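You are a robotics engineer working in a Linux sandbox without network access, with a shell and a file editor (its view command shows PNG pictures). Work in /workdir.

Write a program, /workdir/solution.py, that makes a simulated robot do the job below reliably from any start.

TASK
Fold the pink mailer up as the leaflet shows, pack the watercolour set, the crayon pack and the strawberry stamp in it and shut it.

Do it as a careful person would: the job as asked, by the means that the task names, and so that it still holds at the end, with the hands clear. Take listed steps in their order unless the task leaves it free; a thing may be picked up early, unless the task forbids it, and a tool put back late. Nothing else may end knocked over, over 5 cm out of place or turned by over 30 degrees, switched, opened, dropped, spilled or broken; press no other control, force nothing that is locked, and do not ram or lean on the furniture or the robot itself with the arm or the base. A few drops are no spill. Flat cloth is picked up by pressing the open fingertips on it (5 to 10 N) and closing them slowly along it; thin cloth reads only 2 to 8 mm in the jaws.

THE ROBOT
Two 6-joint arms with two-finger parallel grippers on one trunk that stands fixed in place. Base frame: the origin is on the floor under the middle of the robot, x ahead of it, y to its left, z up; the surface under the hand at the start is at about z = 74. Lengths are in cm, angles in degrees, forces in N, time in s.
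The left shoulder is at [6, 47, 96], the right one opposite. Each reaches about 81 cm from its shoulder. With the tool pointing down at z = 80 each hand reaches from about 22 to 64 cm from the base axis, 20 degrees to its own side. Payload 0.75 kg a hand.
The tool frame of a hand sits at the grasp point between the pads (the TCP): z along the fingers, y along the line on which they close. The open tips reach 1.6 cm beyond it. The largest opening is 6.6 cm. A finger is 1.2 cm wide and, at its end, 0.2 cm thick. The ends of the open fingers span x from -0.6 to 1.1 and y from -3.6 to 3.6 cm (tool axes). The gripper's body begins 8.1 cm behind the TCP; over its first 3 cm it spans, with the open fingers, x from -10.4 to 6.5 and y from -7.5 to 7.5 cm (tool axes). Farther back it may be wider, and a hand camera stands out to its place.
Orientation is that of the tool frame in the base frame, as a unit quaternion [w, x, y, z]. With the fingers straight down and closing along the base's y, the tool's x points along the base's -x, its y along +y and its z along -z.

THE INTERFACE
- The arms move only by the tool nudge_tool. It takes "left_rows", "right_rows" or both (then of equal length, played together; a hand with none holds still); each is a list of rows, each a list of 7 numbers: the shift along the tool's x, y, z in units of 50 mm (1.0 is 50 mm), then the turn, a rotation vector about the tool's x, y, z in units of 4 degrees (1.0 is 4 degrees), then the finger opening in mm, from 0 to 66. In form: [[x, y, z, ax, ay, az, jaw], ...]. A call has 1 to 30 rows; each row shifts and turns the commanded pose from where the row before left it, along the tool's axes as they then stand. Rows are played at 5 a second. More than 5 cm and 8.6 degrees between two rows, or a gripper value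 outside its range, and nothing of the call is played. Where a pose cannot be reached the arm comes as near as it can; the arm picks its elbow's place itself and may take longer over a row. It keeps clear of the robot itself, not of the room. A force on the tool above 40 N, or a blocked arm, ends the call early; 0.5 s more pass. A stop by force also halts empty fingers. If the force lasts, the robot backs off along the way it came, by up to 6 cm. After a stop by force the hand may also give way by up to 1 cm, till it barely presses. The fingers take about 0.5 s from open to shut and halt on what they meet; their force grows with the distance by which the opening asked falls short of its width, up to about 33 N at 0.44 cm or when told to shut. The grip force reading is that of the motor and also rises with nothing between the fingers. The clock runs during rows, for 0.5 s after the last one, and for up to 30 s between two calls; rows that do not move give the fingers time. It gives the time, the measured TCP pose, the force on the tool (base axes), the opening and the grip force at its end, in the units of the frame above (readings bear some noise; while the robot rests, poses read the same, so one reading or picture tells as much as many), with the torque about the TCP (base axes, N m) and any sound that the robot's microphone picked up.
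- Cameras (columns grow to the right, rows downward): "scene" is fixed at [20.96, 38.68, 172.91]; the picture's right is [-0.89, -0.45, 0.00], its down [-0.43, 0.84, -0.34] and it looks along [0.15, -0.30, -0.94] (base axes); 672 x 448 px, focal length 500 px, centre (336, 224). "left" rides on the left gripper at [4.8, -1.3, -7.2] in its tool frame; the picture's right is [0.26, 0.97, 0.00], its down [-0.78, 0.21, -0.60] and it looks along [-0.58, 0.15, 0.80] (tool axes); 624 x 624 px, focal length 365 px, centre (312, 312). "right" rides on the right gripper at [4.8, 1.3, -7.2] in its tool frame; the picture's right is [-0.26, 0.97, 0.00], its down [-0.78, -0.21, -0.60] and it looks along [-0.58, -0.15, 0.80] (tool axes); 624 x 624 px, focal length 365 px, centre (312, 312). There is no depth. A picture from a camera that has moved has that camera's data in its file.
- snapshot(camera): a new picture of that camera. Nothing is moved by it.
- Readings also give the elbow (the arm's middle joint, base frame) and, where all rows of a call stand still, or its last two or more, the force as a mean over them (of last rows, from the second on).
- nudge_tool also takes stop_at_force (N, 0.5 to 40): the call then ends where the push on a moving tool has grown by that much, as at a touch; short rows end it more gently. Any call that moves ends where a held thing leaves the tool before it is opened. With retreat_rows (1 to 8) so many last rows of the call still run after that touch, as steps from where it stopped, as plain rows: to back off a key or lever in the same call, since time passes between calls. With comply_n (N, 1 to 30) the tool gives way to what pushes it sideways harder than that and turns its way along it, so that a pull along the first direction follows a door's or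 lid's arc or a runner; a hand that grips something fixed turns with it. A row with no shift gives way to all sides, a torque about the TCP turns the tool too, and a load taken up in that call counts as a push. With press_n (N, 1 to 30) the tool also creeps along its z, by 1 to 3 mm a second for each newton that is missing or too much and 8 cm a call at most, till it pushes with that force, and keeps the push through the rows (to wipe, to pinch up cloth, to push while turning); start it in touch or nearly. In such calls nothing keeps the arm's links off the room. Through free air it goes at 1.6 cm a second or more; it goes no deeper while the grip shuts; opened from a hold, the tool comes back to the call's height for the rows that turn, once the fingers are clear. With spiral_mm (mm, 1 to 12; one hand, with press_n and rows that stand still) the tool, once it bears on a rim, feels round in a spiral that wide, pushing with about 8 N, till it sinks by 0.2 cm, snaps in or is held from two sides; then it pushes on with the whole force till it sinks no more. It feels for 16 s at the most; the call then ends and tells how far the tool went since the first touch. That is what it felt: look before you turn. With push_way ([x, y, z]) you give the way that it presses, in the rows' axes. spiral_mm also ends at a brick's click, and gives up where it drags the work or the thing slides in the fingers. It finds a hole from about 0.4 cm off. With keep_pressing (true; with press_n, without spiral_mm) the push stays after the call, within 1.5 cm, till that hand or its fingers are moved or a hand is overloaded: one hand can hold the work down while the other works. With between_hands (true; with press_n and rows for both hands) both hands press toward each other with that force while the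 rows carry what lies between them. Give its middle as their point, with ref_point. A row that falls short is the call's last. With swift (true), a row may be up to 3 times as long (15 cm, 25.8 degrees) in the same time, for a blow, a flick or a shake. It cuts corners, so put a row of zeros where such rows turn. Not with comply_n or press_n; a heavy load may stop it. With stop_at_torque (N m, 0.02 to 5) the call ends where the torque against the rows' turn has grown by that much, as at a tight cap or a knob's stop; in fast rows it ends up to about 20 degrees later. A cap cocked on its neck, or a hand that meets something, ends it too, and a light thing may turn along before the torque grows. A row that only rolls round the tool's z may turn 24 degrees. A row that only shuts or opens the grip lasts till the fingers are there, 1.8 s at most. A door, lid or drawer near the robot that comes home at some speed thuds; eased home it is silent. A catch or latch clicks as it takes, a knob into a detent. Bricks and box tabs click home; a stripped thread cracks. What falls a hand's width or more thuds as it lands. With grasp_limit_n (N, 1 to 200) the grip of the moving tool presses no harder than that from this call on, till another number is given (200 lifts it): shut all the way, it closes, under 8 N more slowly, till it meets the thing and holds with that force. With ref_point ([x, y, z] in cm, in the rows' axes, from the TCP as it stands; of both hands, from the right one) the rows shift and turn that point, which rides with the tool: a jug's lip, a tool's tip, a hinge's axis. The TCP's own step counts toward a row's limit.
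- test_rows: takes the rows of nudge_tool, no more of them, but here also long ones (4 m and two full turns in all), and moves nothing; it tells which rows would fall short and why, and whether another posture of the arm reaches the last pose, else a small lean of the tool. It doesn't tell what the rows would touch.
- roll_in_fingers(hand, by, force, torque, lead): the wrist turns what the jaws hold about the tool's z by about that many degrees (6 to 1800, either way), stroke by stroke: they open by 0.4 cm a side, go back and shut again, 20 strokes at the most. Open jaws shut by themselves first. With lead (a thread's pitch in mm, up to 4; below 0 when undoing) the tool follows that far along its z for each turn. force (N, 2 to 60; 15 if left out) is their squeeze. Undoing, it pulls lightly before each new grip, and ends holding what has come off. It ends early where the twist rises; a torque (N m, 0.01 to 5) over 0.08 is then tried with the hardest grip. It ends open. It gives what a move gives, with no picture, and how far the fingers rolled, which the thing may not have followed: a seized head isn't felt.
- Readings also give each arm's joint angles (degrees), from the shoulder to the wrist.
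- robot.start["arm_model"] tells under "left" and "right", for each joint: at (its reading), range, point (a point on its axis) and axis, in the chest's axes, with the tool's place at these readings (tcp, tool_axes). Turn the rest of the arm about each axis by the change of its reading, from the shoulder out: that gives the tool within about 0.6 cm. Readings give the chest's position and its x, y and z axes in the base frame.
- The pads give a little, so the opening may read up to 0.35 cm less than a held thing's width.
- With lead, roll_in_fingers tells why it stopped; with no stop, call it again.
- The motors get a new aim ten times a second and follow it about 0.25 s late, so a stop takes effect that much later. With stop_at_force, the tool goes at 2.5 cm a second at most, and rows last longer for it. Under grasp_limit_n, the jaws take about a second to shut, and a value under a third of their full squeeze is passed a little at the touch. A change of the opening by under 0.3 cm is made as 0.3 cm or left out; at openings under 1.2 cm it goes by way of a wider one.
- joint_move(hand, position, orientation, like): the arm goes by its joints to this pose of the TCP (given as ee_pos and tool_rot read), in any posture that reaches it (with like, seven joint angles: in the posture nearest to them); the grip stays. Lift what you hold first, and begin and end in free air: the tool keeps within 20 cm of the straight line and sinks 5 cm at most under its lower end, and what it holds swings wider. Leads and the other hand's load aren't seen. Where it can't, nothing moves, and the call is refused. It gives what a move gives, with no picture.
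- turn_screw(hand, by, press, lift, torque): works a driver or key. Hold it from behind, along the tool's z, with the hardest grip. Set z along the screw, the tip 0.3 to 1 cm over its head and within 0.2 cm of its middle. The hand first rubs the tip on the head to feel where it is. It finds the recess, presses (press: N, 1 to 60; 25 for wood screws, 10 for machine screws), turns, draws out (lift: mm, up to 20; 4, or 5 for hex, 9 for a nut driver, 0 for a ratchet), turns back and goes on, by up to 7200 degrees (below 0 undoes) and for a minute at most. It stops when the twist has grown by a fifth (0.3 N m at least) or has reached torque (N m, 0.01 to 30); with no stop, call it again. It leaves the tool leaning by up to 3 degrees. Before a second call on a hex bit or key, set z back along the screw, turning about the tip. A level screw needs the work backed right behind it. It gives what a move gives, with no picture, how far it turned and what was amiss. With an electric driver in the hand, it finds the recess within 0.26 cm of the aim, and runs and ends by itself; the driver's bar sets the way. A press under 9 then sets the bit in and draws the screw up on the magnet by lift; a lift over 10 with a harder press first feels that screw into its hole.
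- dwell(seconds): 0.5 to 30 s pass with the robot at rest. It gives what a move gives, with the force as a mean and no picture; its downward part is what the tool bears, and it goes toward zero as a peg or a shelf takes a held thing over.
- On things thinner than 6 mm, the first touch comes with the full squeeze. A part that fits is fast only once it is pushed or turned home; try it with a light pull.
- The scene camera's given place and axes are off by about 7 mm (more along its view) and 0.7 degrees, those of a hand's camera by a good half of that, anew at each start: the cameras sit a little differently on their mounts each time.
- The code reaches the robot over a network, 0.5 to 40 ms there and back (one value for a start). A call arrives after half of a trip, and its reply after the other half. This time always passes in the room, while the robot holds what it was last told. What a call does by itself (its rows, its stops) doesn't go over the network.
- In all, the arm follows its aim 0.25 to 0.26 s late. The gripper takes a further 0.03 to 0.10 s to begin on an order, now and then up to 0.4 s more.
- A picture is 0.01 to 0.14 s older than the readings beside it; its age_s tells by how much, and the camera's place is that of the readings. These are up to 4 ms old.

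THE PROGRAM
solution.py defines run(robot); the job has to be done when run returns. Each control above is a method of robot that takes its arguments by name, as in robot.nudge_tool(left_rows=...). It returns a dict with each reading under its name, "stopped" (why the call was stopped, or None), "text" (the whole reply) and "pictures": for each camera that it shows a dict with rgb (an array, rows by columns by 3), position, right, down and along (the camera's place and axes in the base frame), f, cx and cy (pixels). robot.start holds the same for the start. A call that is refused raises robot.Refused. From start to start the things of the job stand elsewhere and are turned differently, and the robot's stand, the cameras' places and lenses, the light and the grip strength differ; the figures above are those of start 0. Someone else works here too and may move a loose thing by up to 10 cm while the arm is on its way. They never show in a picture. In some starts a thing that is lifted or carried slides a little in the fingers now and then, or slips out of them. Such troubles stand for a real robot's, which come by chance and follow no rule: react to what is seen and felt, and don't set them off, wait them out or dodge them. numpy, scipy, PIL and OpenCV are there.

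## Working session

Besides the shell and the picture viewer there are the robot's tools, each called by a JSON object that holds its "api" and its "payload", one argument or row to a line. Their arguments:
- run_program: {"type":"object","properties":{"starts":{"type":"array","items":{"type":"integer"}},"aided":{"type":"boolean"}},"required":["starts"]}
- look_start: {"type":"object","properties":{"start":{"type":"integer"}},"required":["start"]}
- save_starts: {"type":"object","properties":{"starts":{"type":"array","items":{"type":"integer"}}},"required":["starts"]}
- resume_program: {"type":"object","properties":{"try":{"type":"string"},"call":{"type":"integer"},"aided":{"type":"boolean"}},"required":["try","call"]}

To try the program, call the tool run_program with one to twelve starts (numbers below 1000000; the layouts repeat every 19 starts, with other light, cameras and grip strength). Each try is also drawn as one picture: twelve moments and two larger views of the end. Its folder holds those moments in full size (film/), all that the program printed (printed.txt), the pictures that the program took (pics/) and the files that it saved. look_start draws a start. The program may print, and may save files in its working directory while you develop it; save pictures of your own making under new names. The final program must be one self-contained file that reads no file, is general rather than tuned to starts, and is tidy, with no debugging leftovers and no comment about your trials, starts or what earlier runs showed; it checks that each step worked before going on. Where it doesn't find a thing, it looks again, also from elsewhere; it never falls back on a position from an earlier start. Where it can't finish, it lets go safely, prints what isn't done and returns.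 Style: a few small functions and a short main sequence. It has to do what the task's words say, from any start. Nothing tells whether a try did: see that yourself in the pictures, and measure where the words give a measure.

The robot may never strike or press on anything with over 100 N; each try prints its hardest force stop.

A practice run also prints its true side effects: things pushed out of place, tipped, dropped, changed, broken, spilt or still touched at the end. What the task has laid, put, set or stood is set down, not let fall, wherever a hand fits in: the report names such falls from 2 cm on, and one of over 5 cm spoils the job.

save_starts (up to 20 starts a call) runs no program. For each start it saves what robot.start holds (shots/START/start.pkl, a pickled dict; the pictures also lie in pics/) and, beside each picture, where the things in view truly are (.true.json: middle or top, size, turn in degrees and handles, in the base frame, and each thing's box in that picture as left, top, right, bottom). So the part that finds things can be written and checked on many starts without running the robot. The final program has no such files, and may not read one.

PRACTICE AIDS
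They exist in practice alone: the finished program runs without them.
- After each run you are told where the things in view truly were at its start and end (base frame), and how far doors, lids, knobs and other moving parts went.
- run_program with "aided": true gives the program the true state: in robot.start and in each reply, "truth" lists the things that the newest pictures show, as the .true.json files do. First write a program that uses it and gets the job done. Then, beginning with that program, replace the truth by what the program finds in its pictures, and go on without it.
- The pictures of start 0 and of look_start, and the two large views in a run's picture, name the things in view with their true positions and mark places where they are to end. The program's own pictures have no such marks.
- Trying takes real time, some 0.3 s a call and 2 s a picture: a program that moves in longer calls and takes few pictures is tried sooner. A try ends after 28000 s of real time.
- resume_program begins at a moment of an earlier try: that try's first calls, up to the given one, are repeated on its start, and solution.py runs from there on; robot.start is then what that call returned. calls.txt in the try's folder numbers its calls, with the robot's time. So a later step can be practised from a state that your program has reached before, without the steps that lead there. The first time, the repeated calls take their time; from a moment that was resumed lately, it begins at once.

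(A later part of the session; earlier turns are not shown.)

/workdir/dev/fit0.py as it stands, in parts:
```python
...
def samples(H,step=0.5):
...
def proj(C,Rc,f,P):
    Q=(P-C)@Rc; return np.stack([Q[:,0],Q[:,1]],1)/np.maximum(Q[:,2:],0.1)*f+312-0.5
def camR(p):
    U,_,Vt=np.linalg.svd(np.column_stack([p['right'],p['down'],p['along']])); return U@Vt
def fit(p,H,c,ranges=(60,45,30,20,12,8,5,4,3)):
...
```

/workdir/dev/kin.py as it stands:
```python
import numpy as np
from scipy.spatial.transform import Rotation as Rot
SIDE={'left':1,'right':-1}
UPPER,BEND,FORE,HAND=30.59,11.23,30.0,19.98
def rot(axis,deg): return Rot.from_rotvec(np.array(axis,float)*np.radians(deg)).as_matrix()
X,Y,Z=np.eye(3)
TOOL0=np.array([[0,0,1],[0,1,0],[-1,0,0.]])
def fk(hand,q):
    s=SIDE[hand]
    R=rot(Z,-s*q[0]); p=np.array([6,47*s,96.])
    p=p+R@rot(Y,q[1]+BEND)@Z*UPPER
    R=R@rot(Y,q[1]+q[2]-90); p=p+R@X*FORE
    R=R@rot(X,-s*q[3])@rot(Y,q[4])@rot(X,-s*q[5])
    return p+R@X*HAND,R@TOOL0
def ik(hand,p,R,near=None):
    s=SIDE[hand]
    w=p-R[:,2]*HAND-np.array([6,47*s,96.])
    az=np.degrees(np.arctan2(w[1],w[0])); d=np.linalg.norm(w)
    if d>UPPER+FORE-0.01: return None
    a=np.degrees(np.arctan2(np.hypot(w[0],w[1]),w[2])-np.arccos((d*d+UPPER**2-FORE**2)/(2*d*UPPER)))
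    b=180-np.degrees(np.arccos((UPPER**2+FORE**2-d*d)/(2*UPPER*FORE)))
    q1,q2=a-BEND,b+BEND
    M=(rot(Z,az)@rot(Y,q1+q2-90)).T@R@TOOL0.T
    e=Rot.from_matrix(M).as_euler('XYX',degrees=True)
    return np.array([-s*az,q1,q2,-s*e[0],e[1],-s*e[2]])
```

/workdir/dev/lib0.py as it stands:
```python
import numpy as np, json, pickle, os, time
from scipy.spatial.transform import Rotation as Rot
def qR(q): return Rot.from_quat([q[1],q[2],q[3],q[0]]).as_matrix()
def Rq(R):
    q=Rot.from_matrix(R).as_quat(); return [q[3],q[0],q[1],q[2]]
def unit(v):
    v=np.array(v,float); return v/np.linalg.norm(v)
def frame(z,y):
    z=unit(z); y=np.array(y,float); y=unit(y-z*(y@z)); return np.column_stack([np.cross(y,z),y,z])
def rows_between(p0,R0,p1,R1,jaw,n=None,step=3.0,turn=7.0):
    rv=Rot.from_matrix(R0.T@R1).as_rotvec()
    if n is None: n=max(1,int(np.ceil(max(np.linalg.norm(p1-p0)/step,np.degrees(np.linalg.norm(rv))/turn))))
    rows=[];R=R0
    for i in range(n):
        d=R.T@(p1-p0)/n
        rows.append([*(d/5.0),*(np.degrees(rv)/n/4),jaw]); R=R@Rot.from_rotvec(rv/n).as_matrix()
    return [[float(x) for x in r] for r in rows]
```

View /tmp/m.png

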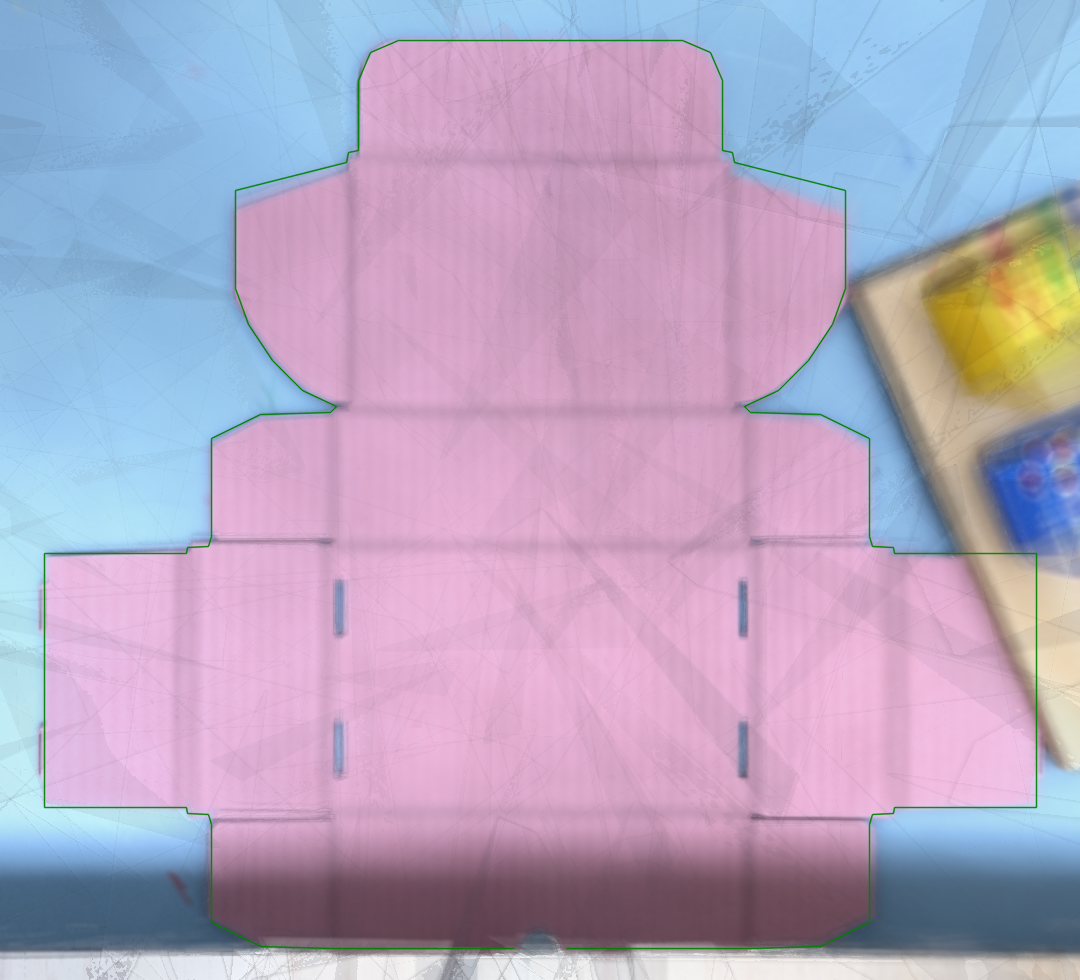

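```bash
cd /workdir; cat > dev/fit1.py <<'EOF'
import sys;sys.path.insert(0,'dev')
from fit0 import *
import fit0
np.set_printoptions(precision=2,suppress=True,linewidth=200,floatmode='fixed',sign=' ')
H=np.array([(-13.4,1.3),(-13.4,10.5),(-13.3,14.0),(-12.1,16.45),(-7.2,16.45),(-6.7,16.6),(-6.65,17.65),(-6.35,17.7),(-6.35,24.8),(6.35,24.8),(6.35,17.7),(6.65,17.65),(6.7,16.6),(7.2,16.45),(12.1,16.45),(13.3,14.0),(13.4,10.5),(13.7,10.2),(14.5,11.9),(16.0,13.4),(17.8,14.6),(19.6,15.25),(23.6,15.25),(25.3,9.7),(26.0,9.6),(26.1,9.1),(30,9.1),(31.4,8.5),(32,7.1),(32,0)])
log=pickle.load(open('runs/004_start11/log.pkl','rb'))
pics=[(h,r,p[h]) for h,_,_,_,r,p in log if h in p]
c=np.array([32,-2.07])
obs=[]
for h,r,p in pics:
    (C,Rc),good,tgt,I,e=fit(p,H,c)
    Rt=qR(r[h+'_tool_rot']); tcp=np.array(r[h+'_ee_pos'])
    if len(obs) in (0,1,30): print(h,Rt.T@(p['position']-tcp),(Rt.T@camR(p)).round(3).T.tolist())
    if good.sum()<60: continue
    P,N,I=samples(H); P3=np.c_[P+c,np.full(len(P),74.3)]
    T3=np.c_[-N[:,1],N[:,0],np.zeros(len(P))]; t=proj(C,Rc,p['f'],P3+T3*0.05)-proj(C,Rc,p['f'],P3); t/=np.linalg.norm(t,axis=1)[:,None]+1e-9
    good[good]=np.abs(e)<4
    obs.append((h,r,p,good,tgt,np.c_[-t[:,1],t[:,0]],C,Rc))
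pickle.dump((H,obs),open('/tmp/obs.pkl','wb'))
EOF
python3 dev/fit1.py
cat > dev/fit2.py <<'EOF'
import sys;sys.path.insert(0,'dev')
from fit0 import *
np.set_printoptions(precision=2,suppress=True,linewidth=200,floatmode='fixed',sign=' ')
H,obs=pickle.load(open('/tmp/obs.pkl','rb'))
P0,N0,I=samples(H); seg=I[:,0].astype(int); c=np.array([32,-2.07])
def pts(dH,slot):
    d=np.where(seg[:,None]>=0,dH[seg]*(1-I[:,1:2])+dH[seg+1]*I[:,1:2],0)
    d[seg==-1,1]=slot[0]; d[seg==-2,1]=slot[1]
    return P0+d*np.c_[np.ones(len(d)),I[:,2]]
def torques(h,q):
    # gravity lever arms (cm*kg) at the joints
    def U(q):
        p,R=fk(h,q); w=p-R[:,2]*HAND
        e=96+UPPER*np.cos(np.radians(q[1]+BEND))
        return 0.8*(96+e)/2+0.8*(e+w[2])/2+0.9*(w+R[:,2]*7-R[:,0]*1.0)[2]
    return np.array([-(U(q+np.eye(6)[j]*.5)-U(q-np.eye(6)[j]*.5))*57.3*0.0981 for j in range(6)])
pre=[]
for h,r,p,good,tgt,n,C,Rc in obs:
    Rt=qR(r[h+'_tool_rot']); tcp=np.array(r[h+'_ee_pos']); q=np.delete(r[h+'_joint angles'],2)
    pq,Rq_=fk(h,q)
    pre.append((q,torques(h,q),Rq_.T@(p['position']-pq),Rq_.T@camR(p)))
def camof(k,x):
    h=obs[k][0]; o=x[:24] if h=='left' else x[24:48]
    q,tau,cp,cR=pre[k]
    p,R=fk(h,q+o[:6]+o[6:12]*tau+o[18:24]*np.tanh(tau/0.05))
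    return p+R@(cp+o[12:15]),R@Rot.from_rotvec(np.radians(o[15:18])).as_matrix()@cR,p,R
def run(sig,label):
    s=np.r_[sig,sig,[0.3,0.3,0.5],[0.2,0.2],np.full(H.size,0.2)]
    def res(x):
        a=np.radians(x[50]); P=pts(x[53:].reshape(-1,2),x[51:53])@np.array([[np.cos(a),np.sin(a)],[-np.sin(a),np.cos(a)]])
        P3=np.c_[P+c+x[48:50]*0.1,np.full(len(P),74.3)]
        out=[]
        for k,(h,r,p,good,tgt,n,_,_) in enumerate(obs):
            C,Rc,_,_=camof(k,x); out.append(((proj(C,Rc,p['f'],P3[good])-tgt[good])*n[good]).sum(1))
        return np.r_[np.concatenate(out)/2,x/s]
    sol=least_squares(res,np.zeros(len(s)),loss='soft_l1',max_nfev=12,x_scale=s); x=sol.x
    print(label,'median px',np.median(np.abs(res(x)[:-len(x)]))*2)
    for o in (x[:24],x[24:48]): print(' off',o[:6],'flex',o[6:12],'\n  cam',o[12:18],'lash',o[18:])
    return x
e=1e-4
run(np.r_[[1,1,1,3,3,5],[e]*6,[.4]*3,[.4]*3,[e]*6],'offsets')
x=run(np.r_[[1,1,1,3,3,5],[e,.3,.3,3,3,3],[.4]*3,[.4]*3,[e,e,e,1,1,1]],'flex')
print(x[48:53]); print((H+x[53:].reshape(-1,2)).round(2).tolist())
for k in range(0,len(obs),2):
    h,r,p,good,tgt,n,C,Rc=obs[k]; C1,R1,tp,tR=camof(k,x)
    dR=Rc@R1.T; print(h[0],good.sum(),'model-read',tp-r[h+'_ee_pos'],'single-model',C+dR@(tp-C1)-tp,np.degrees(Rot.from_matrix(dR).as_rotvec()),pre[k][1])
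EOF
time python3 dev/fit2.py
```

```text
left [ 4.81 -1.28 -7.21] [[0.254, 0.967, -0.001], [-0.776, 0.203, -0.597], [-0.577, 0.152, 0.802]]
left [ 4.83 -1.28 -7.21] [[0.256, 0.967, 0.002], [-0.774, 0.206, -0.598], [-0.579, 0.152, 0.801]]
right [ 4.84  1.20 -7.32] [[-0.255, 0.967, -0.0], [-0.776, -0.205, -0.596], [-0.577, -0.152, 0.803]]
offsets median px 0.3282653493603366
 off [-1.15 -0.23  0.10  2.96 -0.68  4.41] flex [-0.00  0.00  0.00 -0.00 -0.00 -0.00] 
  cam [-0.54 -0.10  0.36 -0.33  0.03 -0.01] lash [ 0.00 -0.00  0.00  0.00 -0.00 -0.00]
 off [-0.90 -0.17  0.13  2.76 -1.54 -0.77] flex [ 0.00  0.00  0.00  0.00 -0.00  0.00] 
  cam [ 0.01 -0.11 -0.06 -0.23  0.04  0.08] lash [-0.00 -0.00  0.00  0.00 -0.00  0.00]
flex median px 0.295532792091486
 off [-1.01 -0.57  0.17  2.96 -0.72  4.49] flex [-0.00  0.04  0.02 -0.13  0.01 -0.99] 
  cam [-0.54 -0.11  0.37 -0.30  0.01  0.00] lash [ 0.00 -0.00  0.00  0.07  0.01  0.04]
 off [-0.82 -0.96 -0.08  2.78 -1.61 -0.64] flex [-0.00  0.04  0.19  0.94  0.03  0.32] 
  cam [-0.04 -0.12  0.15 -0.26  0.04  0.05] lash [-0.00 -0.00 -0.00 -0.01  0.01  0.10]
[ 2.69  0.27  0.37  0.03 -0.00]
[[-13.4, 1.3], [-13.21, 10.5], [-12.98, 14.11], [-11.72, 16.62], [-7.18, 16.67], [-6.7, 16.6], [-6.65, 17.65], [-6.31, 17.71], [-6.05, 24.81], [6.15, 24.92], [6.45, 17.67], [6.65, 17.65], [6.7, 16.6], [7.2, 16.67], [11.81, 16.68], [13.11, 14.13], [13.33, 10.5], [13.71, 10.22], [14.52, 11.97], [16.0, 13.49], [17.85, 14.79], [19.34, 15.54], [23.73, 15.53], [25.73, 9.77], [26.0, 9.6], [26.09, 9.23], [30.52, 9.25], [31.94, 8.67], [32.59, 7.27], [32.59, -0.0]]
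l 69 model-read [ 0.55 -0.39  0.49] single-model [ 0.35 -0.95  0.03] [ 4.69  1.33 -0.26] [-0.00  8.38  3.03 -0.28 -0.25  0.04]
l 123 model-read [ 0.46 -0.10  0.45] single-model [ 0.07  0.03 -0.12] [-0.26  1.31 -0.28] [-0.00  8.66  3.81 -0.07  0.13  0.01]
l 148 model-read [ 0.63  0.29  0.43] single-model [ 0.06 -0.29 -0.23] [ 0.10  1.10 -0.86] [-0.00  6.81  3.42 -0.07  0.21 -0.00]
l 151 model-read [ 0.58  0.36  0.37] single-model [ 0.06 -0.35 -0.21] [ 0.18  1.04 -0.93] [-0.00  6.65  3.40 -0.02  0.28 -0.00]
l 245 model-read [ 0.84 -0.20  0.68] single-model [ 0.04 -0.40  0.12] [ 0.48  0.65 -0.72] [-0.00  6.68  3.15 -0.41 -0.25  0.07]
l 184 model-read [ 1.18  0.26  0.66] single-model [ 0.58 -0.15 -0.36] [-0.29  1.16 -1.10] [-0.00  6.20  3.07 -0.34 -0.27  0.06]
l 173 model-read [ 0.40  0.30  0.35] single-model [ 0.05 -0.48 -0.56] [-0.35  1.03 -1.01] [-0.00  7.21  3.68 -0.04  0.23 -0.00]
l 91 model-read [ 0.98  0.82  0.50] single-model [ 0.04 -0.50 -0.46] [-0.23  0.60 -0.64] [-0.00  6.70  3.33 -0.24 -0.19  0.07]
l 88 model-read [ 0.40 -0.06  0.56] single-model [-0.05 -0.66 -0.91] [-0.44 -0.02 -0.50] [-0.00  7.06  3.83 -0.20  0.16  0.03]
l 144 model-read [ 0.41 -0.31  0.61] single-model [ 0.67 -0.07 -0.11] [-0.50  1.98 -0.34] [-0.00  7.24  3.59 -0.26 -0.07  0.02]
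l 89 model-read [ 0.57 -0.06  0.50] single-model [ 0.06 -0.44 -0.21] [ 0.97  1.14 -1.03] [-0.00  6.51  3.33 -0.11  0.08 -0.00]
r 77 model-read [ 0.20  0.37  0.23] single-model [ 0.06 -0.05  0.24] [-0.97  1.39  0.17] [-0.00  9.73  3.84 -0.05  0.06  0.00]
r 90 model-read [ 0.10  0.37 -0.10] single-model [-0.20 -0.38 -0.79] [ 1.54  0.29  0.13] [-0.00  9.48  3.62  0.05 -0.16  0.02]
r 77 model-read [ 0.36  0.28  0.52] single-model [ 0.18 -0.14 -0.18] [ 0.34  2.07 -0.40] [-0.00  6.95  3.55 -0.06  0.09  0.00]
r 76 model-read [ 0.33  0.20  0.56] single-model [-0.62  0.13  0.02] [-0.55 -1.37 -0.91] [-0.00  6.74  3.42 -0.01  0.13 -0.00]
r 89 model-read [ 0.16  0.26  0.41] single-model [ 0.06  0.33  0.21] [-1.11  0.99 -0.44] [-0.00  6.01  3.44  0.01  0.09  0.00]
r 115 model-read [-0.10  0.40  0.09] single-model [-0.04  0.12  0.27] [-0.57  0.96 -0.26] [-0.00  7.85  3.47  0.01 -0.04  0.00]
r 153 model-read [-0.09  0.38  0.16] single-model [ 0.22 -0.08 -0.26] [ 0.23  0.39  0.08] [-0.00  7.45  3.45  0.05  0.06 -0.01]
r 153 model-read [-0.07  0.47  0.19] single-model [ 0.06  0.13  0.34] [-0.07  1.20 -0.77] [-0.00  8.07  3.65  0.05 -0.04 -0.01]
r 123 model-read [ 0.09  0.45  0.06] single-model [-0.10  0.24 -0.38] [-0.54  0.12 -0.65] [-0.00  9.58  3.51  0.10 -0.21 -0.03]
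real	0m11.067s
user	0m15.522s
sys	0m0.060s
```

```bash
cd /workdir; cat > /tmp/t.py <<'EOF'
import sys;sys.path.insert(0,'dev')
from fit0 import *
np.set_printoptions(precision=2,suppress=True,linewidth=200,floatmode='fixed',sign=' ')
log=pickle.load(open('runs/004_start11/log.pkl','rb'))
out=[]
for hh in SIDE:
    A=np.stack([p[h]['rgb'] for h,_,_,_,r,p in log if h in p and h==hh]); M=A.max(0)
    out.append(M)
cv2.imwrite('/tmp/m.png',np.hstack(out)[...,::-1])
def tips(rgb,hand):
    dark=(cv2.GaussianBlur(rgb.max(2),(0,0),1)<95).astype('u1')
    if hand=='right': dark=dark[:,::-1]
    n,lab,st,_=cv2.connectedComponentsWithStats(cv2.morphologyEx(dark,cv2.MORPH_OPEN,np.ones((3,3))))
    res=[]
    for (x0,x1,y0,y1),d in (((120,230,180,300),(1,-1)),((370,480,220,330),(-0.2,-1))):
        ys,xs=np.nonzero(dark[y0:y1,x0:x1]); 
        if not len(xs): res.append((0,0)); continue
        k=np.argmax(xs*d[0]+ys*d[1]); res.append((xs[k]+x0,ys[k]+y0))
    return np.array(res,float)
print([tips(M,h).tolist() for M,h in zip(out,SIDE)])
T=[]
for i in range(19):
    s=pickle.load(open(f'shots/{i}/start.pkl','rb'))
    for h in SIDE:
        p=s['pictures'][h]; Rt=qR(s[h+'_tool_rot'])
        t=tips(p['rgb'],h); T.append(((t+0.5-312)/p['f']).ravel())
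        if i<6: print(i,h,p['f'],t.ravel(),Rt.T@(p['position']-s[h+'_ee_pos']),s[h+'_grip_width'])
T=np.array(T); m=np.median(T,0); print(m,np.std(T,0))
cR=np.array([[0.255, 0.967, 0], [-0.775, 0.204, -0.597], [-0.578, 0.152, 0.802]]).T; cp=np.array([4.82,-1.27,-7.22])
for k,y in ((0,-3.3),(2,3.3)):
    d=cR@np.r_[m[k:k+2],1]; print('at y',cp+d*(y-cp[1])/d[1],'at z',cp+d*(1.6-cp[2])/d[2])
EOF
python3 /tmp/t.py
```

```text
[[[189.0, 194.0], [451.0, 260.0]], [[188.0, 208.0], [432.0, 268.0]]]
0 left 364.7 [ 178.00  216.00  423.00  277.00] [ 4.81 -1.30 -7.17] 6.61
0 right 364.7 [ 201.00  192.00  450.00  255.00] [ 4.93  1.35 -7.35] 6.61
1 left 364.7 [ 165.00  191.00  439.00  259.00] [ 4.84 -1.30 -7.20] 6.6
1 right 364.7 [ 198.00  221.00  438.00  278.00] [ 4.81  1.44 -7.37] 6.6
2 left 364.7 [ 185.00  218.00  421.00  276.00] [ 4.86 -1.24 -7.18] 6.6
2 right 364.7 [ 197.00  226.00  370.00  238.00] [ 4.76  1.14 -7.34] 6.6
3 left 364.7 [ 179.00  219.00  433.00  280.00] [ 4.79 -1.29 -7.20] 6.59
3 right 364.7 [ 205.00  201.00  436.00  257.00] [ 4.94  1.27 -7.35] 6.59
4 left 364.7 [ 188.00  207.00  439.00  269.00] [ 4.82 -1.25 -7.17] 6.59
4 right 364.7 [ 229.00  180.00  444.00  273.00] [ 4.85  1.15 -7.32] 6.59
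5 left 364.7 [ 204.00  200.00  390.00  220.00] [ 4.85 -1.25 -7.20] 6.6
5 right 364.7 [ 207.00  211.00  448.00  274.00] [ 4.78  1.22 -7.32] 6.6
[-0.33 -0.29  0.34 -0.12] [ 0.05  0.04  0.06  0.05]
at y [ 0.98 -3.30  1.40] at z [ 0.89 -3.35  1.60]
at y [ 0.77  3.30  1.59] at z [ 0.77  3.31  1.60]
```

View /tmp/m.png

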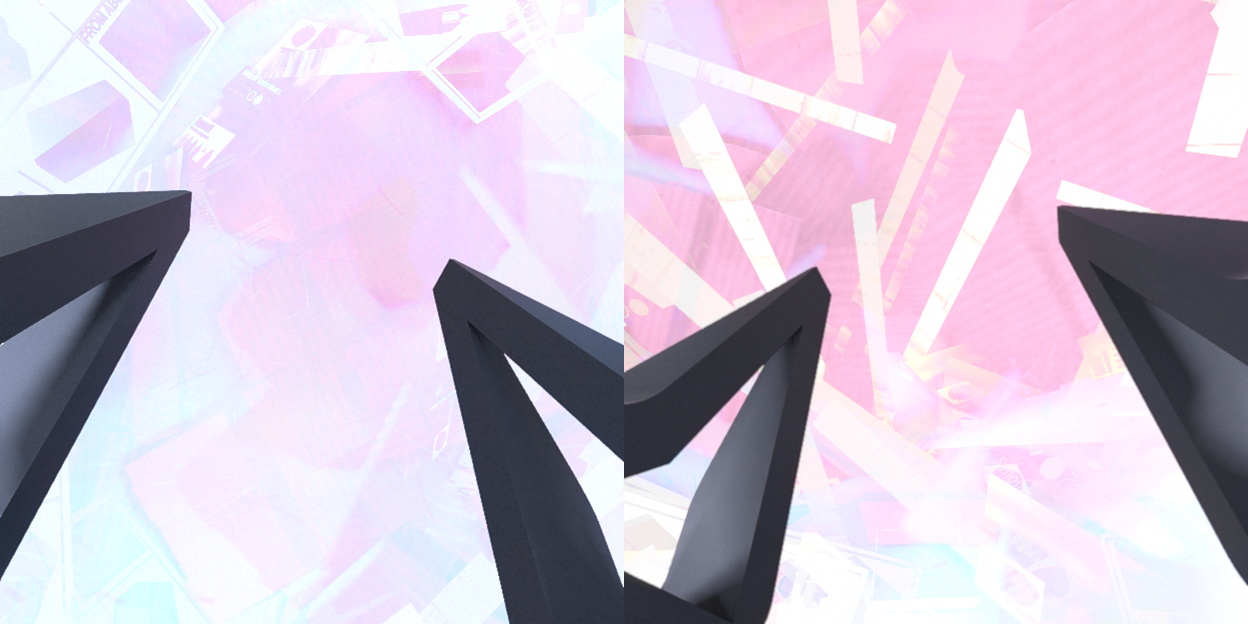

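```bash
cd /workdir; mkdir -p src; cat > src/a_head.py <<'EOF'
"""Fold the pink mailer, pack the three things from the board in it and shut it.

Lengths are in cm and angles in degrees. The mailer's frame has its origin on the table under the middle of the
bottom panel, u (first axis) toward the lid, v to the left and w up.
"""
import cv2
import numpy as np
from scipy.ndimage import map_coordinates
from scipy.optimize import least_squares
from scipy.spatial.transform import Rotation

X, Y, Z = np.eye(3)
SIDE = {"left": 1, "right": -1}
TABLE = 74.0


class Trouble(Exception):
    """A step did not work."""


def vec(*values):
    return np.array(values, float)


def unit(v):
    return np.asarray(v, float) / np.linalg.norm(v)


def sin(angle):
    return np.sin(np.radians(angle))


def cos(angle):
    return np.cos(np.radians(angle))


def wrap(angle, period=360.0):
    return (angle + period / 2) % period - period / 2


def rot(axis, angle):
    """Rotation matrix about a unit axis."""
    x, y, z = axis
    k = np.array([[0, -z, y], [z, 0, -x], [-y, x, 0]])
    return np.eye(3) + sin(angle) * k + (1 - cos(angle)) * k @ k


def from_rotvec(v):
    return Rotation.from_rotvec(v, degrees=True).as_matrix()


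def to_rotvec(matrix):
    return Rotation.from_matrix(matrix).as_rotvec(degrees=True)


def axes(z, y):
    """Tool axes with the fingers along z, closing as nearly along y as possible."""
    z = unit(z)
    y = unit(y - z * np.dot(y, z))
    return np.column_stack([np.cross(y, z), y, z])

EOF
cat > src/b_arm.py <<'EOF'

# ---------------------------------------------------------------- arms

UPPER_ARM, ELBOW_BEND, FOREARM, WRIST_TO_TCP = 30.59, 11.23, 30.0, 19.98
WRIST_AXES = np.array([[0, 0, 1], [0, 1, 0], [-1, 0, 0.0]])
JOINT_LOW, JOINT_HIGH = vec(-60, -60, 20, -150, 8, -167), vec(120, 67, 160, 150, 122, 167)
FRICTION = vec(0.17, 0.95, 0.4, 0.1, 0.25, 0.35)  # how far each joint trails its command
OPEN, SHUT = 66.0, 0.0


def forward(side, q):
    """TCP position and tool axes at these six joint angles."""
    turn = rot(Z, -side * q[0])
    p = vec(6, 47 * side, 96) + turn @ rot(Y, q[1] + ELBOW_BEND) @ Z * UPPER_ARM
    turn = turn @ rot(Y, q[1] + q[2] - 90)
    p = p + turn[:, 0] * FOREARM
    turn = turn @ rot(X, -side * q[3]) @ rot(Y, q[4]) @ rot(X, -side * q[5])
    return p + turn[:, 0] * WRIST_TO_TCP, turn @ WRIST_AXES


def inverse(side, p, tool):
    """Joint angles for a TCP pose, or None where it is out of reach."""
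    w = p - tool[:, 2] * WRIST_TO_TCP - vec(6, 47 * side, 96)
    d = np.linalg.norm(w)
    if not 10 < d < UPPER_ARM + FOREARM - 0.01:
        return None
    heading = np.degrees(np.arctan2(w[1], w[0]))
    shoulder = np.degrees(np.arctan2(np.hypot(w[0], w[1]), w[2])
                          - np.arccos((d * d + UPPER_ARM ** 2 - FOREARM ** 2) / (2 * d * UPPER_ARM)))
    elbow = 180 - np.degrees(np.arccos((UPPER_ARM ** 2 + FOREARM ** 2 - d * d) / (2 * UPPER_ARM * FOREARM)))
    m = (rot(Z, heading) @ rot(Y, shoulder + elbow - 90)).T @ tool @ WRIST_AXES.T
    roll, pitch, spin = np.degrees([np.arctan2(m[1, 0], -m[2, 0]), np.arccos(np.clip(m[0, 0], -1, 1)),
                                    np.arctan2(m[0, 1], m[0, 2])])
    return vec(-side * heading, shoulder - ELBOW_BEND, elbow + ELBOW_BEND, -side * roll, pitch, -side * spin)


class Arm:
    """One arm: its calibration, where it is meant to be and what it was last told."""

    def __init__(self, name, reading):
        self.name, self.side = name, SIDE[name]
        self.offset = np.zeros(6)  # true joint angles minus read ones
        self.mount = np.zeros(6)  # shift and turn of the camera on its mount
        self.sag = np.zeros(6)  # command minus reading, apart from friction
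        self.trail = np.zeros(6)  # -1 to 1: the way each joint last moved
        self.jaw = OPEN
        self.update(reading)
        self.aim = self.read.copy()
        self.told = forward(self.side, self.read)

    def update(self, reading):
        self.read = np.delete(reading[self.name + "_joint angles"], 2)
        self.width = reading[self.name + "_grip_width"]
        self.force = np.array(reading[self.name + "_force"])

    def pose(self):
        """Where the TCP truly is."""
        return forward(self.side, self.read + self.offset)

    def goal(self):
        """Where the TCP is meant to be."""
        return forward(self.side, self.aim + self.offset)

    def joints(self, p, tool):
        """The joint readings at which the TCP truly has this pose, or None."""
        q = inverse(self.side, p, tool)
        if q is None:
            return None
        q = q - self.offset
        return q if np.all((q > JOINT_LOW) & (q < JOINT_HIGH)) else None

    def row(self, q, jaw):
        """The row that takes the arm on to the joint readings q, with its friction made up for."""
        self.trail = np.clip(self.trail + (q - self.aim) / 0.25, -1, 1)
        self.aim, self.jaw = q, jaw
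        p, tool = forward(self.side, q + self.sag + FRICTION * self.trail)
        p0, tool0 = self.told
        self.told = p, tool
        return [float(x) for x in (*tool0.T @ (p - p0) / 5, *to_rotvec(tool0.T @ tool) / 4, jaw)]

    def line(self, poses, step, turn):
        """Joint readings and openings, row by row, along straight lines through (position, axes, opening) poses."""
        (p0, tool0), jaw0, last, track = self.goal(), self.jaw, self.aim, []
        for p, tool, jaw in poses:
            swing = to_rotvec(tool0.T @ tool)
            n = int(max(np.linalg.norm(p - p0) / step, np.linalg.norm(swing) / turn, abs(jaw - jaw0) / 16)) + 1
            for t in np.arange(1, n + 1) / n:
                q = self.joints(p0 + (p - p0) * t, tool0 @ from_rotvec(swing * t))
                if q is None or np.abs(q - last).max() > 40:
                    raise Trouble(f"the {self.name} hand can't reach {np.round(p, 1)}")
                track.append((q, jaw0 + (jaw - jaw0) * t))
                last = q
            p0, tool0, jaw0 = p, tool, jaw
        return track

    def sweep(self, q, jaw):
        """Joint readings and openings, row by row, on the way to q by the joints."""
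        poses = [forward(self.side, self.aim + (q - self.aim) * t) for t in np.linspace(0, 1, 13)]
        n = 12 * max(max(np.linalg.norm(b[0] - a[0]) / 2.8, np.linalg.norm(to_rotvec(a[1].T @ b[1])) / 6.0)
                     for a, b in zip(poses, poses[1:]))
        return [(self.aim + (q - self.aim) * t, jaw) for t in np.linspace(0, 1, int(n) + 2)[1:]]


class Rig:
    """The robot with both arms and the scene camera's calibration."""

    def __init__(self, robot):
        self.robot = robot
        self.left, self.right = self.arms = [Arm(name, robot.start) for name in SIDE]
        self.scene_mount = np.zeros(6)

    def play(self, tracks, **options):
        """Play {arm: track} together. Tells whether every row was played."""
        n = max(len(track) for track in tracks.values())
        tracks = {arm: track + track[-1:] * (n - len(track)) for arm, track in tracks.items()}
        for i in range(0, n, 30):
            rows = {arm.name + "_rows": [arm.row(*step) for step in track[i:i + 30]] for arm, track in tracks.items()}
            reply = self.robot.nudge_tool(**rows, **options)
            self.update(reply)
            short = [arm for arm in tracks if reply["stopped"] or f"{arm.name} hand out of reach" in reply["text"]]
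            for arm in short:
                print("SHORT", arm.name, reply["stopped"], [l for l in reply["text"].split("\n") if "reach" in l])  #DEV
                arm.aim, arm.trail = arm.read.copy(), np.zeros(6)
                arm.told = forward(arm.side, arm.read + arm.sag)
            if short:
                return False
        return True

    def update(self, reply):
        self.reply = reply
        for arm in self.arms:
            arm.update(reply)

    def move(self, arm, *poses, step=1.0, turn=4.0, **options):
        return self.play({arm: arm.line(poses, step, turn)}, **options)

    def settle(self, arm, tolerance=0.15):
        """In free air: learn the sag and correct until the TCP is where it is meant to be."""
        for _ in range(3):
            aim, miss = arm.aim, arm.aim - arm.read
            arm.sag += np.clip(miss, -1, 1) * 0.7
            if np.linalg.norm(arm.goal()[0] - arm.pose()[0]) < tolerance:
                return
            arm.aim = aim - np.where(np.abs(miss) > 0.15, miss, 0)
            self.play({arm: [(aim, arm.jaw)] * 2})

EOF
cat > src/c_vision.py <<'EOF'

# ---------------------------------------------------------------- the mailer's shape

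CARD = 0.3  # thickness
HALF_DEPTH, HALF_WIDTH, HEIGHT = 6.65, 10.83, 6.8


def mirrored(half):
    return half + [(u, -v) for u, v in reversed(half)]


def panel_table():
    """name: (parent, point on its crease, crease axis for folding up, outline in the flat blank)."""
    panels = {
        "base": (None, (0, 0), X, mirrored([(-6.65, 10.83), (6.65, 10.83)])),
        "front": ("base", (-6.65, 0), Y, mirrored([(-13.3, 1.2), (-13.3, 10.5), (-6.65, 10.5)]) + [(-12.4, 0)]),
        "back": ("base", (6.65, 0), -Y, mirrored([(6.65, 10.5), (13.45, 10.5)])),
        "lid": ("back", (13.45, 0), -Y, mirrored([(13.45, 9.7), (26.15, 9.7)])),
        "tuck": ("lid", (26.15, 0), -Y, mirrored([(26.15, 9.23), (30.5, 9.23), (31.9, 8.65), (32.5, 7.27)])),
    }
    ear = [(6.85, 10.5), (6.9, 16.65), (11.77, 16.65), (13.07, 14.1), (13.25, 10.5)]
    wing = [(13.6, 9.7), (14.5, 11.97), (15.95, 13.5), (17.8, 14.8), (19.3, 15.53), (23.7, 15.53), (25.7, 9.7)]
    for s in (1, -1):
        for name, parent, v, outline in (
                ("front ear", "front", 10.5, [(-u, v) for u, v in ear]),
                ("back ear", "back", 10.5, ear),
                ("wing", "lid", 9.7, wing),
                ("outer", "base", 10.83, [(-6.7, 10.83), (-6.7, 17.65), (6.7, 17.65), (6.7, 10.83)]),
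                ("top", ("outer", s), 17.65, [(-6.4, 17.65), (-6.4, 18.34), (6.4, 18.34), (6.4, 17.65)]),
                ("inner", ("top", s), 18.34, [(-6.35, 18.34), (-6.1, 24.87), (6.1, 24.87), (6.35, 18.34)])):
            panels[name, s] = (parent, (0, s * v), s * X, [(a, s * b) for a, b in outline])
    return {name: (parent, vec(*point, CARD / 2), axis, np.array([(u, v, CARD / 2) for u, v in outline]))
            for name, (parent, point, axis, outline) in panels.items()}


PANELS = panel_table()
SLOTS = [np.array([(u + a, v + b, CARD / 2) for a, b in ((-1.35, -0.2), (1.35, -0.2), (1.35, 0.2), (-1.35, 0.2))])
         for u in (-3.4, 3.4) for v in (-10.14, 10.14)]


class Mailer:
    """Where the mailer lies and how far each crease is folded."""

    def __init__(self, x, y, yaw):
        self.state = {"x": x, "y": y, "yaw": yaw, **{name: 0.0 for name in PANELS}}

    def frame(self):
        return vec(self.state["x"], self.state["y"], TABLE), rot(Z, self.state["yaw"])

    def placements(self):
        """name: (turn, shift) that take a panel from the flat blank to the base frame."""
        origin, turn = self.frame()
        placed = {None: (turn, origin)}
        for name, (parent, point, axis, _) in PANELS.items():
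            turn, shift = placed[parent]
            fold = turn @ rot(axis, self.state[name])
            placed[name] = fold, shift + turn @ point - fold @ point
        return placed

    def outlines(self):
        """The corners of the panels, then those of the slots."""
        placed = self.placements()
        shapes = [(name, panel[3]) for name, panel in PANELS.items()] + [("base", slot) for slot in SLOTS]
        return [outline @ placed[name][0].T + placed[name][1] for name, outline in shapes]

    def edge_points(self):
        corners = np.vstack(self.outlines())
        return corners[EDGE_FROM] + (corners[EDGE_TO] - corners[EDGE_FROM]) * EDGE_SHARE[:, None]


def edge_samples(spacing=0.6):
    """For points spread along all edges: the corners they lie between and how far along."""
    samples, first = [], 0
    for outline in Mailer(0, 0, 0).outlines():
        for i, j in zip(range(len(outline)), np.roll(range(len(outline)), -1)):
            n = int(np.linalg.norm(outline[j] - outline[i]) / spacing)
            samples += [(first + i, first + j, (k + 0.5) / n) for k in range(n if n > 1 else 0)]
        first += len(outline)
    return (np.array(column) for column in zip(*samples))


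EDGE_FROM, EDGE_TO, EDGE_SHARE = edge_samples()


# ---------------------------------------------------------------- pictures

CAMERA_PLACE = vec(4.82, -1.27, -7.22)  # of the left hand, in its tool frame; the right one is mirrored
CAMERA_AXES = axes(vec(-0.578, 0.152, 0.802), vec(-0.775, 0.204, -0.597))


class View:
    """A picture, and the calibrated camera that took it."""

    def __init__(self, rig, arm=None):
        name = arm.name if arm else "scene"
        reply = rig.robot.snapshot(camera=name)
        picture = reply["pictures"][name]
        rig.truth = reply.get("truth")  #DEV
        self.rig, self.arm, self.rgb, self.f = rig, arm, picture["rgb"], picture["f"]
        self.centre = vec(picture["cx"], picture["cy"]) - 0.5
        self.given = np.array(picture["position"]), axes(picture["along"], np.array(picture["down"]))
        self.read = arm.read.copy() if arm else None
        self.aim()

    def aim(self):
        """Work out the camera's true place and axes from the present calibration."""
        if self.arm:
            mirror = vec(1, self.arm.side, 1)
            p, tool = forward(self.arm.side, self.read + self.arm.offset)
            self.place = p + tool @ (CAMERA_PLACE * mirror + self.arm.mount[:3])
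            self.axes = tool @ from_rotvec(self.arm.mount[3:]) @ (
                CAMERA_AXES * mirror[:, None] * vec(self.arm.side, 1, 1))
        else:
            self.place = self.given[0] + self.rig.scene_mount[:3]
            self.axes = from_rotvec(self.rig.scene_mount[3:]) @ self.given[1]

    def depth(self, points):
        return (points - self.place) @ self.axes[:, 2]

    def project(self, points):
        seen = (points - self.place) @ self.axes
        return seen[..., :2] / np.maximum(seen[..., 2:], 0.5) * self.f + self.centre

    def colours(self):
        """How pink each pixel is (below 0: the blue table), and whether it shows something other than the robot."""
        r, g, b = cv2.split(cv2.GaussianBlur(self.rgb.astype(np.float32), (0, 0), 0.8))
        pink = np.minimum(r - g, r + b - 2 * g + 10) / (r + g + b + 60)
        return pink, (r + g + b > 330) | (b - r > 0.09 * (r + g + b) + 12) | (pink > 0.075) & (r - g > 20)

    def plan(self, image, height, middle, reach, scale):
        """An image of this view as seen from above on a level plane: rows along x, columns along y."""
        ticks = np.arange(-reach * scale, reach * scale + 1) / scale
        x, y = np.meshgrid(ticks + middle[0], ticks + middle[1], indexing="ij")
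        points = np.stack([x, y, np.full_like(x, height)], -1)
        pixels = np.where(self.depth(points)[..., None] > 1, self.project(points), -9).astype(np.float32)
        return cv2.remap(image, pixels[..., 0], pixels[..., 1], cv2.INTER_LINEAR)

    def silhouette(self, mailer):
        mask = np.zeros(self.rgb.shape[:2], np.uint8)
        for i, outline in enumerate(mailer.outlines()):
            if self.depth(outline).min() > 0.5 or i < len(PANELS):
                corners = np.clip(self.project(in_front(outline, self)), -3e3, 3e3)
                if len(corners) > 2 and (i < len(PANELS) or not mailer.state["front"]):
                    cv2.fillPoly(mask, [np.round(corners * 8).astype(np.int32)], int(i < len(PANELS)), shift=3)
        return mask


def in_front(outline, view, near=2.0):
    """The part of a polygon that lies in front of the camera."""
    kept, depth = [], view.depth(outline) - near
    for a, b, da, db in zip(outline, np.roll(outline, -1, 0), depth, np.roll(depth, -1)):
        if da > 0:
            kept.append(a)
        if da * db < 0:
            kept.append(a + (b - a) * da / (da - db))
    return np.reshape(kept, (-1, 3))


def sample(image, pixels):
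    return map_coordinates(image, [pixels[..., 1], pixels[..., 0]], order=1, output=np.float32)


def match_edges(view, mailer, reach):
    """Seek the mailer's outline within `reach` pixels of where it is expected: (samples, pixels, normals)."""
    corners, points = np.vstack(mailer.outlines()), mailer.edge_points()
    pixels = view.project(points)
    along = view.project(points + (corners[EDGE_TO] - corners[EDGE_FROM]) * 0.01) - pixels
    normals = along[:, ::-1] * vec(1, -1) / (np.linalg.norm(along, axis=1, keepdims=True) + 1e-9)
    mask = view.silhouette(mailer)
    sides = sample(mask, pixels - 2 * normals) - sample(mask, pixels + 2 * normals)
    inside = np.all((pixels > 4) & (pixels < np.array(mask.shape[::-1]) - 5), axis=1)
    index = np.flatnonzero((np.abs(sides) > 0.7) & inside & (view.depth(points) > 3))
    normals = normals[index] * np.sign(sides[index])[:, None]
    steps = np.arange(-reach - 4, reach + 5)
    lines = pixels[index, None] + normals[:, None] * steps[:, None]
    pink, clear = (sample(image, lines) for image in view.colours())
    fits = (pink[:, 1:-7] > 0.045) & (clear[:, 1:-7] > 0.9) & (
        (pink[:, 7:-1] < 0.02) & (clear[:, 7:-1] > 0.9) | (pink[:, 6:-2] < 0.0) & (clear[:, 6:-2] > 0.9))
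    drop = (pink[:, 2:-6] + pink[:, 3:-5] - pink[:, 5:-3] - pink[:, 6:-2]) / 2
    score = drop * fits / (1 + (steps[4:-4] / reach) ** 2)
    best, rows = np.clip(score.argmax(1), 1, 2 * reach - 1), np.arange(len(index))
    before, at, after = (np.maximum(drop[rows, best + k], 0) for k in (-1, 0, 1))
    shift = steps[4:-4][best] + (after - before) / (before + at + after + 1e-9)
    found = score.max(1) > 0.03
    return index[found], (pixels[index] + normals * shift[:, None])[found], normals[found]


def fit_edges(views, mailer, start, spread, apply, reaches, extra=lambda: ()):
    """Adjust values, which `apply` puts into effect, till the outline matches. Gives the pixel errors left."""
    values = start
    for reach in reaches:
        apply(values)
        matches = [match_edges(view, mailer, reach) for view in views]

        def errors(trial):
            apply(trial)
            points = mailer.edge_points()
            return np.concatenate([((view.project(points[index]) - pixels) * normals).sum(1)
                                   for view, (index, pixels, normals) in zip(views, matches)])

        def cost(trial):
            e = errors(trial) / max(reach / 5, 1)
            return np.r_[np.sign(e) * np.sqrt(np.log1p(e * e)), (trial - start) / spread * 2, extra()]

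        values = least_squares(cost, values, x_scale=spread, max_nfev=8).x
    return errors(values)


def fit_mailer(views, mailer, spread, reaches=(30, 18, 10, 6, 4)):
    """Refine those entries of the mailer's state that `spread` names, each uncertain by about that much."""
    def apply(values):
        mailer.state.update(zip(spread, values))

    start = vec(*(mailer.state[name] for name in spread))
    return fit_edges(views, mailer, start, vec(*spread.values()), apply, reaches)


def find_blank(view):
    """Match the flat blank's shape against the pink in the scene picture."""
    scale, middle, reach = 2, (38, 5), 70
    pink, clear = view.colours()
    votes = view.plan(np.where(pink > 0.05, 1, -1).astype(np.float32) * clear, TABLE, middle, reach, scale)
    best = (0, None)
    for yaw in range(-180, 180, 3):
        shape = np.zeros((72 * scale + 1,) * 2, np.float32)
        for outline in Mailer(36, 36, yaw).outlines()[:len(PANELS)]:
            cv2.fillPoly(shape, [np.round(outline[:, 1::-1] * scale).astype(np.int32)], 1)
        shape = 2 * shape - cv2.dilate(shape, np.ones((9, 9)))
        _, score, _, (column, row) = cv2.minMaxLoc(cv2.matchTemplate(votes, shape, cv2.TM_CCORR))
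        if score > best[0]:
            best = score, Mailer(middle[0] - reach + row / scale + 36, middle[1] - reach + column / scale + 36, yaw)
    return best[1] if best[0] > 600 * scale ** 2 else None


FINGERTIPS = np.array([[0.82, -3.3, 1.6], [0.82, 3.3, 1.6]])  # the corners next to the camera, with open jaws


def find_fingertips(views):
    """The pixels of both fingertips: the fingers are what stays dark in all of one hand's pictures."""
    dark = cv2.GaussianBlur(np.max([view.rgb for view in views], axis=(0, 3)), (0, 0), 0.8) < 120
    rows, columns = np.nonzero(dark)
    pixels, side, found = np.c_[columns, rows].astype(float), views[0].arm.side, []
    for tip, way in zip(expected_fingertips(views[0])[::side], (vec(0.7 * side, -0.7), vec(-0.15 * side, -1))):
        near = pixels[np.linalg.norm(pixels - tip, axis=1) < 70]
        found.append(near[np.argsort(near @ way)[-3:]].mean(0) + way if len(near) > 3 else tip)
    return np.array(found[::side])


def expected_fingertips(view):
    p, tool = forward(view.arm.side, view.read + view.arm.offset)
    return view.project(p + FINGERTIPS @ tool.T)


def calibrate(rig, mailer, views):
    """Fit the joints' offsets, the cameras' mounts and the blank's place to pictures of the flat blank."""
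    own = [[view for view in views if view.arm is arm] for arm in rig.arms]
    tips = [find_fingertips(group) for group in own]

    def apply(values):
        mailer.state.update(zip(("x", "y", "yaw"), values))
        (rig.scene_mount, rig.left.offset, rig.left.mount, rig.right.offset,
         rig.right.mount) = values[3:].reshape(5, 6).copy()
        for view in views:
            view.aim()

    def tip_errors():
        return np.ravel([expected_fingertips(group[0]) - pixels for group, pixels in zip(own, tips)]) * 1.5

    start = np.r_[[mailer.state[name] for name in ("x", "y", "yaw")], np.zeros(30)]
    spread = np.r_[3, 3, 3, [0.7] * 6, [0.8, 0.6, 0.6, 3, 2, 4, *[0.35] * 6] * 2]
    errors = fit_edges(views, mailer, start, spread, apply, (70, 50, 35, 20, 10, 6, 4), tip_errors)
    print("calib", len(errors), np.median(np.abs(errors)).round(2), np.mean(np.abs(errors) < 1.5).round(2), "tips", (tip_errors() / 1.5).round(1), [round(mailer.state[k], 2) for k in ("x", "y", "yaw")])  #DEV
    print(" scene", rig.scene_mount.round(2), "\n", *[(a.offset.round(2), a.mount.round(2)) for a in rig.arms])  #DEV
    return len(errors) > 600 and np.median(np.abs(errors)) < 1.0

EOF
cat > src/d_setup.py <<'EOF'

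# ---------------------------------------------------------------- getting ready

PARKED = vec(8, 12, 78, 0, 90, 8)  # joint readings with the hand up and out of the scene camera's way


def park(rig, *arms):
    rig.play({arm: arm.sweep(PARKED, arm.jaw) for arm in arms or rig.arms})


def leaning(heading, lean):
    """The direction of fingers that lean this far from straight down, the tips leading toward `heading`."""
    return vec(cos(heading) * sin(lean), sin(heading) * sin(lean), -cos(lean))


def viewpoint(arm, target, heading, lean, facing, distance):
    """Joint readings at which the hand's camera, turned toward `facing`, looks at the target; or None."""
    tool = axes(leaning(heading, lean), rot(Z, facing) @ Y)
    mirror = vec(1, arm.side, 1)
    p = target - tool @ (CAMERA_AXES[:, 2] * mirror * distance + CAMERA_PLACE * mirror)
    return arm.joints(p, tool) if p[2] > TABLE + 8 and min(p[0], p[0] - 14 * tool[0, 2]) > 30 else None


def survey(rig, arm, mailer, count=7):
    """Pictures of the flat blank from postures that differ as much as possible."""
    origin, turn = mailer.frame()
    target = origin + turn @ vec(6, 0, 0)
    options = [viewpoint(arm, target, heading, lean, facing, distance)
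               for heading in range(0, 360, 45) for lean in (10, 25, 40) for facing in range(0, 360, 30)
               for distance in (24, 30, 36)]
    options = np.array([q for q in options if q is not None and abs(q[3]) < 60 and 30 < q[4] and abs(q[5]) < 150
                        and (forward(arm.side, q)[1] @ CAMERA_AXES[:, 2])[2] < -0.75 and forward(arm.side, q)[0][0] < 50])
    weight = vec(2, 1, 1, 1.5, 1, 0.5)
    chosen = [options[np.argmin(np.abs((options - options.mean(0)) * weight).sum(1))]]
    while len(chosen) < count:
        chosen.append(options[np.argmax(np.min([np.linalg.norm((options - q) * weight, axis=1) for q in chosen], 0))])
    views = []
    for q in sorted(chosen, key=lambda q: q[5]):
        rig.play({arm: arm.sweep(q, OPEN)})
        print(arm.name, len(options), q.round(0), "miss", (arm.aim - arm.read).round(2), arm.trail, (arm.pose()[0] - arm.goal()[0]).round(2), arm.pose()[0].round(0))  #DEV
        arm.sag += (arm.aim - arm.read) * 0.5
        views.append(View(rig, arm))
    park(rig, arm)
    return views


def get_ready(rig):
    """Find the blank and calibrate arms and cameras on it."""
    park(rig)
    scene = View(rig)
    mailer = find_blank(scene)
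    if mailer is None:
        raise Trouble("the flat mailer isn't in view")
    fit_mailer([scene], mailer, {"x": 2, "y": 2, "yaw": 3}, (8, 4))
    views = [scene] + survey(rig, rig.left, mailer) + survey(rig, rig.right, mailer)
    rig.views = views  #DEV
    if not calibrate(rig, mailer, views):
        raise Trouble("the cameras' pictures don't agree")
    return mailer

EOF
cat > dev/devlib.py <<'EOF'

import pickle, os, sys, time
np.set_printoptions(precision=2, suppress=True, linewidth=200)
class Counted:
    def __init__(self, robot, n=0):
        self._r, self.n, self.start, self.Refused = robot, n, robot.start, robot.Refused
    def __getattr__(self, name):
        f = getattr(self._r, name)
        def g(**k):
            self.n += 1
            return f(**k)
        return g
def checkpoint(tag, rig, mailer, **extra):
    d = dict(arms=[dict(a.__dict__) for a in rig.arms], rig={k: v for k, v in rig.__dict__.items() if k not in ('robot', 'left', 'right', 'arms', 'views', 'reply')}, mailer=dict(mailer.__dict__), n=rig.robot.n, extra=extra)
    pickle.dump(d, open(f'ck_{tag}.pkl', 'wb')); print('CHECKPOINT', tag, 'call', rig.robot.n)
def restore(robot, path):
    d = pickle.load(open(path, 'rb'))
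    rig = Rig.__new__(Rig); rig.__dict__.update(d['rig']); rig.robot = Counted(robot, d['n']) if robot else None
    rig.arms = []
    for a in d['arms']:
        arm = Arm.__new__(Arm); arm.__dict__.update(a); rig.arms.append(arm)
    rig.left, rig.right = rig.arms
    m = Mailer(0, 0, 0); m.__dict__.update(d['mailer'])
    return rig, m
def overlay(view, mailer, name=None):
    im = view.rgb.copy()
    for o in mailer.outlines():
        o = in_front(o, view)
        if len(o) > 2: cv2.polylines(im, [np.round(np.clip(view.project(o), -3e3, 3e3) * 8).astype(np.int32)], True, (0, 255, 0), 1, cv2.LINE_AA, 3)
    if name: cv2.imwrite(name, im[..., ::-1])
    return im
def dump_views(name, views, mailer):
    pickle.dump(([dict({k: v for k, v in v.__dict__.items() if k not in ('rig', 'arm')}, armname=v.arm.name if v.arm else None) for v in views], dict(mailer.state)), open(name, 'wb'))
def load_views(name, rig):
    ds, st = pickle.load(open(name, 'rb')); out = []
    for d in ds:
        v = View.__new__(View); v.__dict__.update(d); v.rig = rig; v.arm = getattr(rig, d['armname']) if d['armname'] else None; out.append(v)
    m = Mailer(0, 0, 0); m.state.update(st)
    return out, m
def short(n):
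    w = n.replace('pink mailer', '').split()
    return ''.join(x[0] for x in w).upper() if len(w) > 1 else (w[0] if w else 'box')
def truth(rig, tag='', arm=None):
    v = View(rig, arm)
    T = rig.truth or []
    s = ' '.join(f"{short(t['name'])}={t['now']:.0f}" for t in sorted(T, key=lambda t: t['name']) if 'now' in t and abs(t['now']) > 0.5)
    b = [(t['centre'], round(t['yaw'] + 90, 1), t['tilt']) for t in T if t['name'] == 'pink mailer']
    print(f'[{tag}] #{rig.robot.n}', s, b)
    return v
def where(rig, mailer, tag=''):
    o, T = mailer.frame()
    print(f'  ({tag})', *[f"{a.name[0]} at {T.T @ (a.pose()[0] - o)} miss {T.T @ (a.pose()[0] - a.goal()[0])} F {a.force} w {a.width}" for a in rig.arms], [l for l in rig.reply['text'].split('\n') if 'sound' in l or 'click' in l or 'heard' in l])
EOF
cat > build.sh <<'EOF'
#!/bin/bash
# usage: build.sh exp.py  (dev build)   |  build.sh final
cd /workdir
if [ "$1" = final ]; then cat src/*.py | grep -v '#DEV$' > solution.py; else cat src/*.py dev/devlib.py $1 > solution.py; fi
cat src/*.py dev/devlib.py > dev/all.py
python3 -m py_compile solution.py
EOF
chmod +x build.sh
cat > dev/e1.py <<'EOF'
def run(robot):
    rig = Rig(Counted(robot))
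    t=time.time()
    try:
        mailer = get_ready(rig)
    finally:
        dump_views('calib.pkl', rig.views, Mailer(0,0,0))
    dump_views('calib.pkl', rig.views, mailer)
    print(time.time()-t)
    truth(rig)
    checkpoint('ready', rig, mailer)
EOF
./build.sh dev/e1.py
```

```text
(no output)
```

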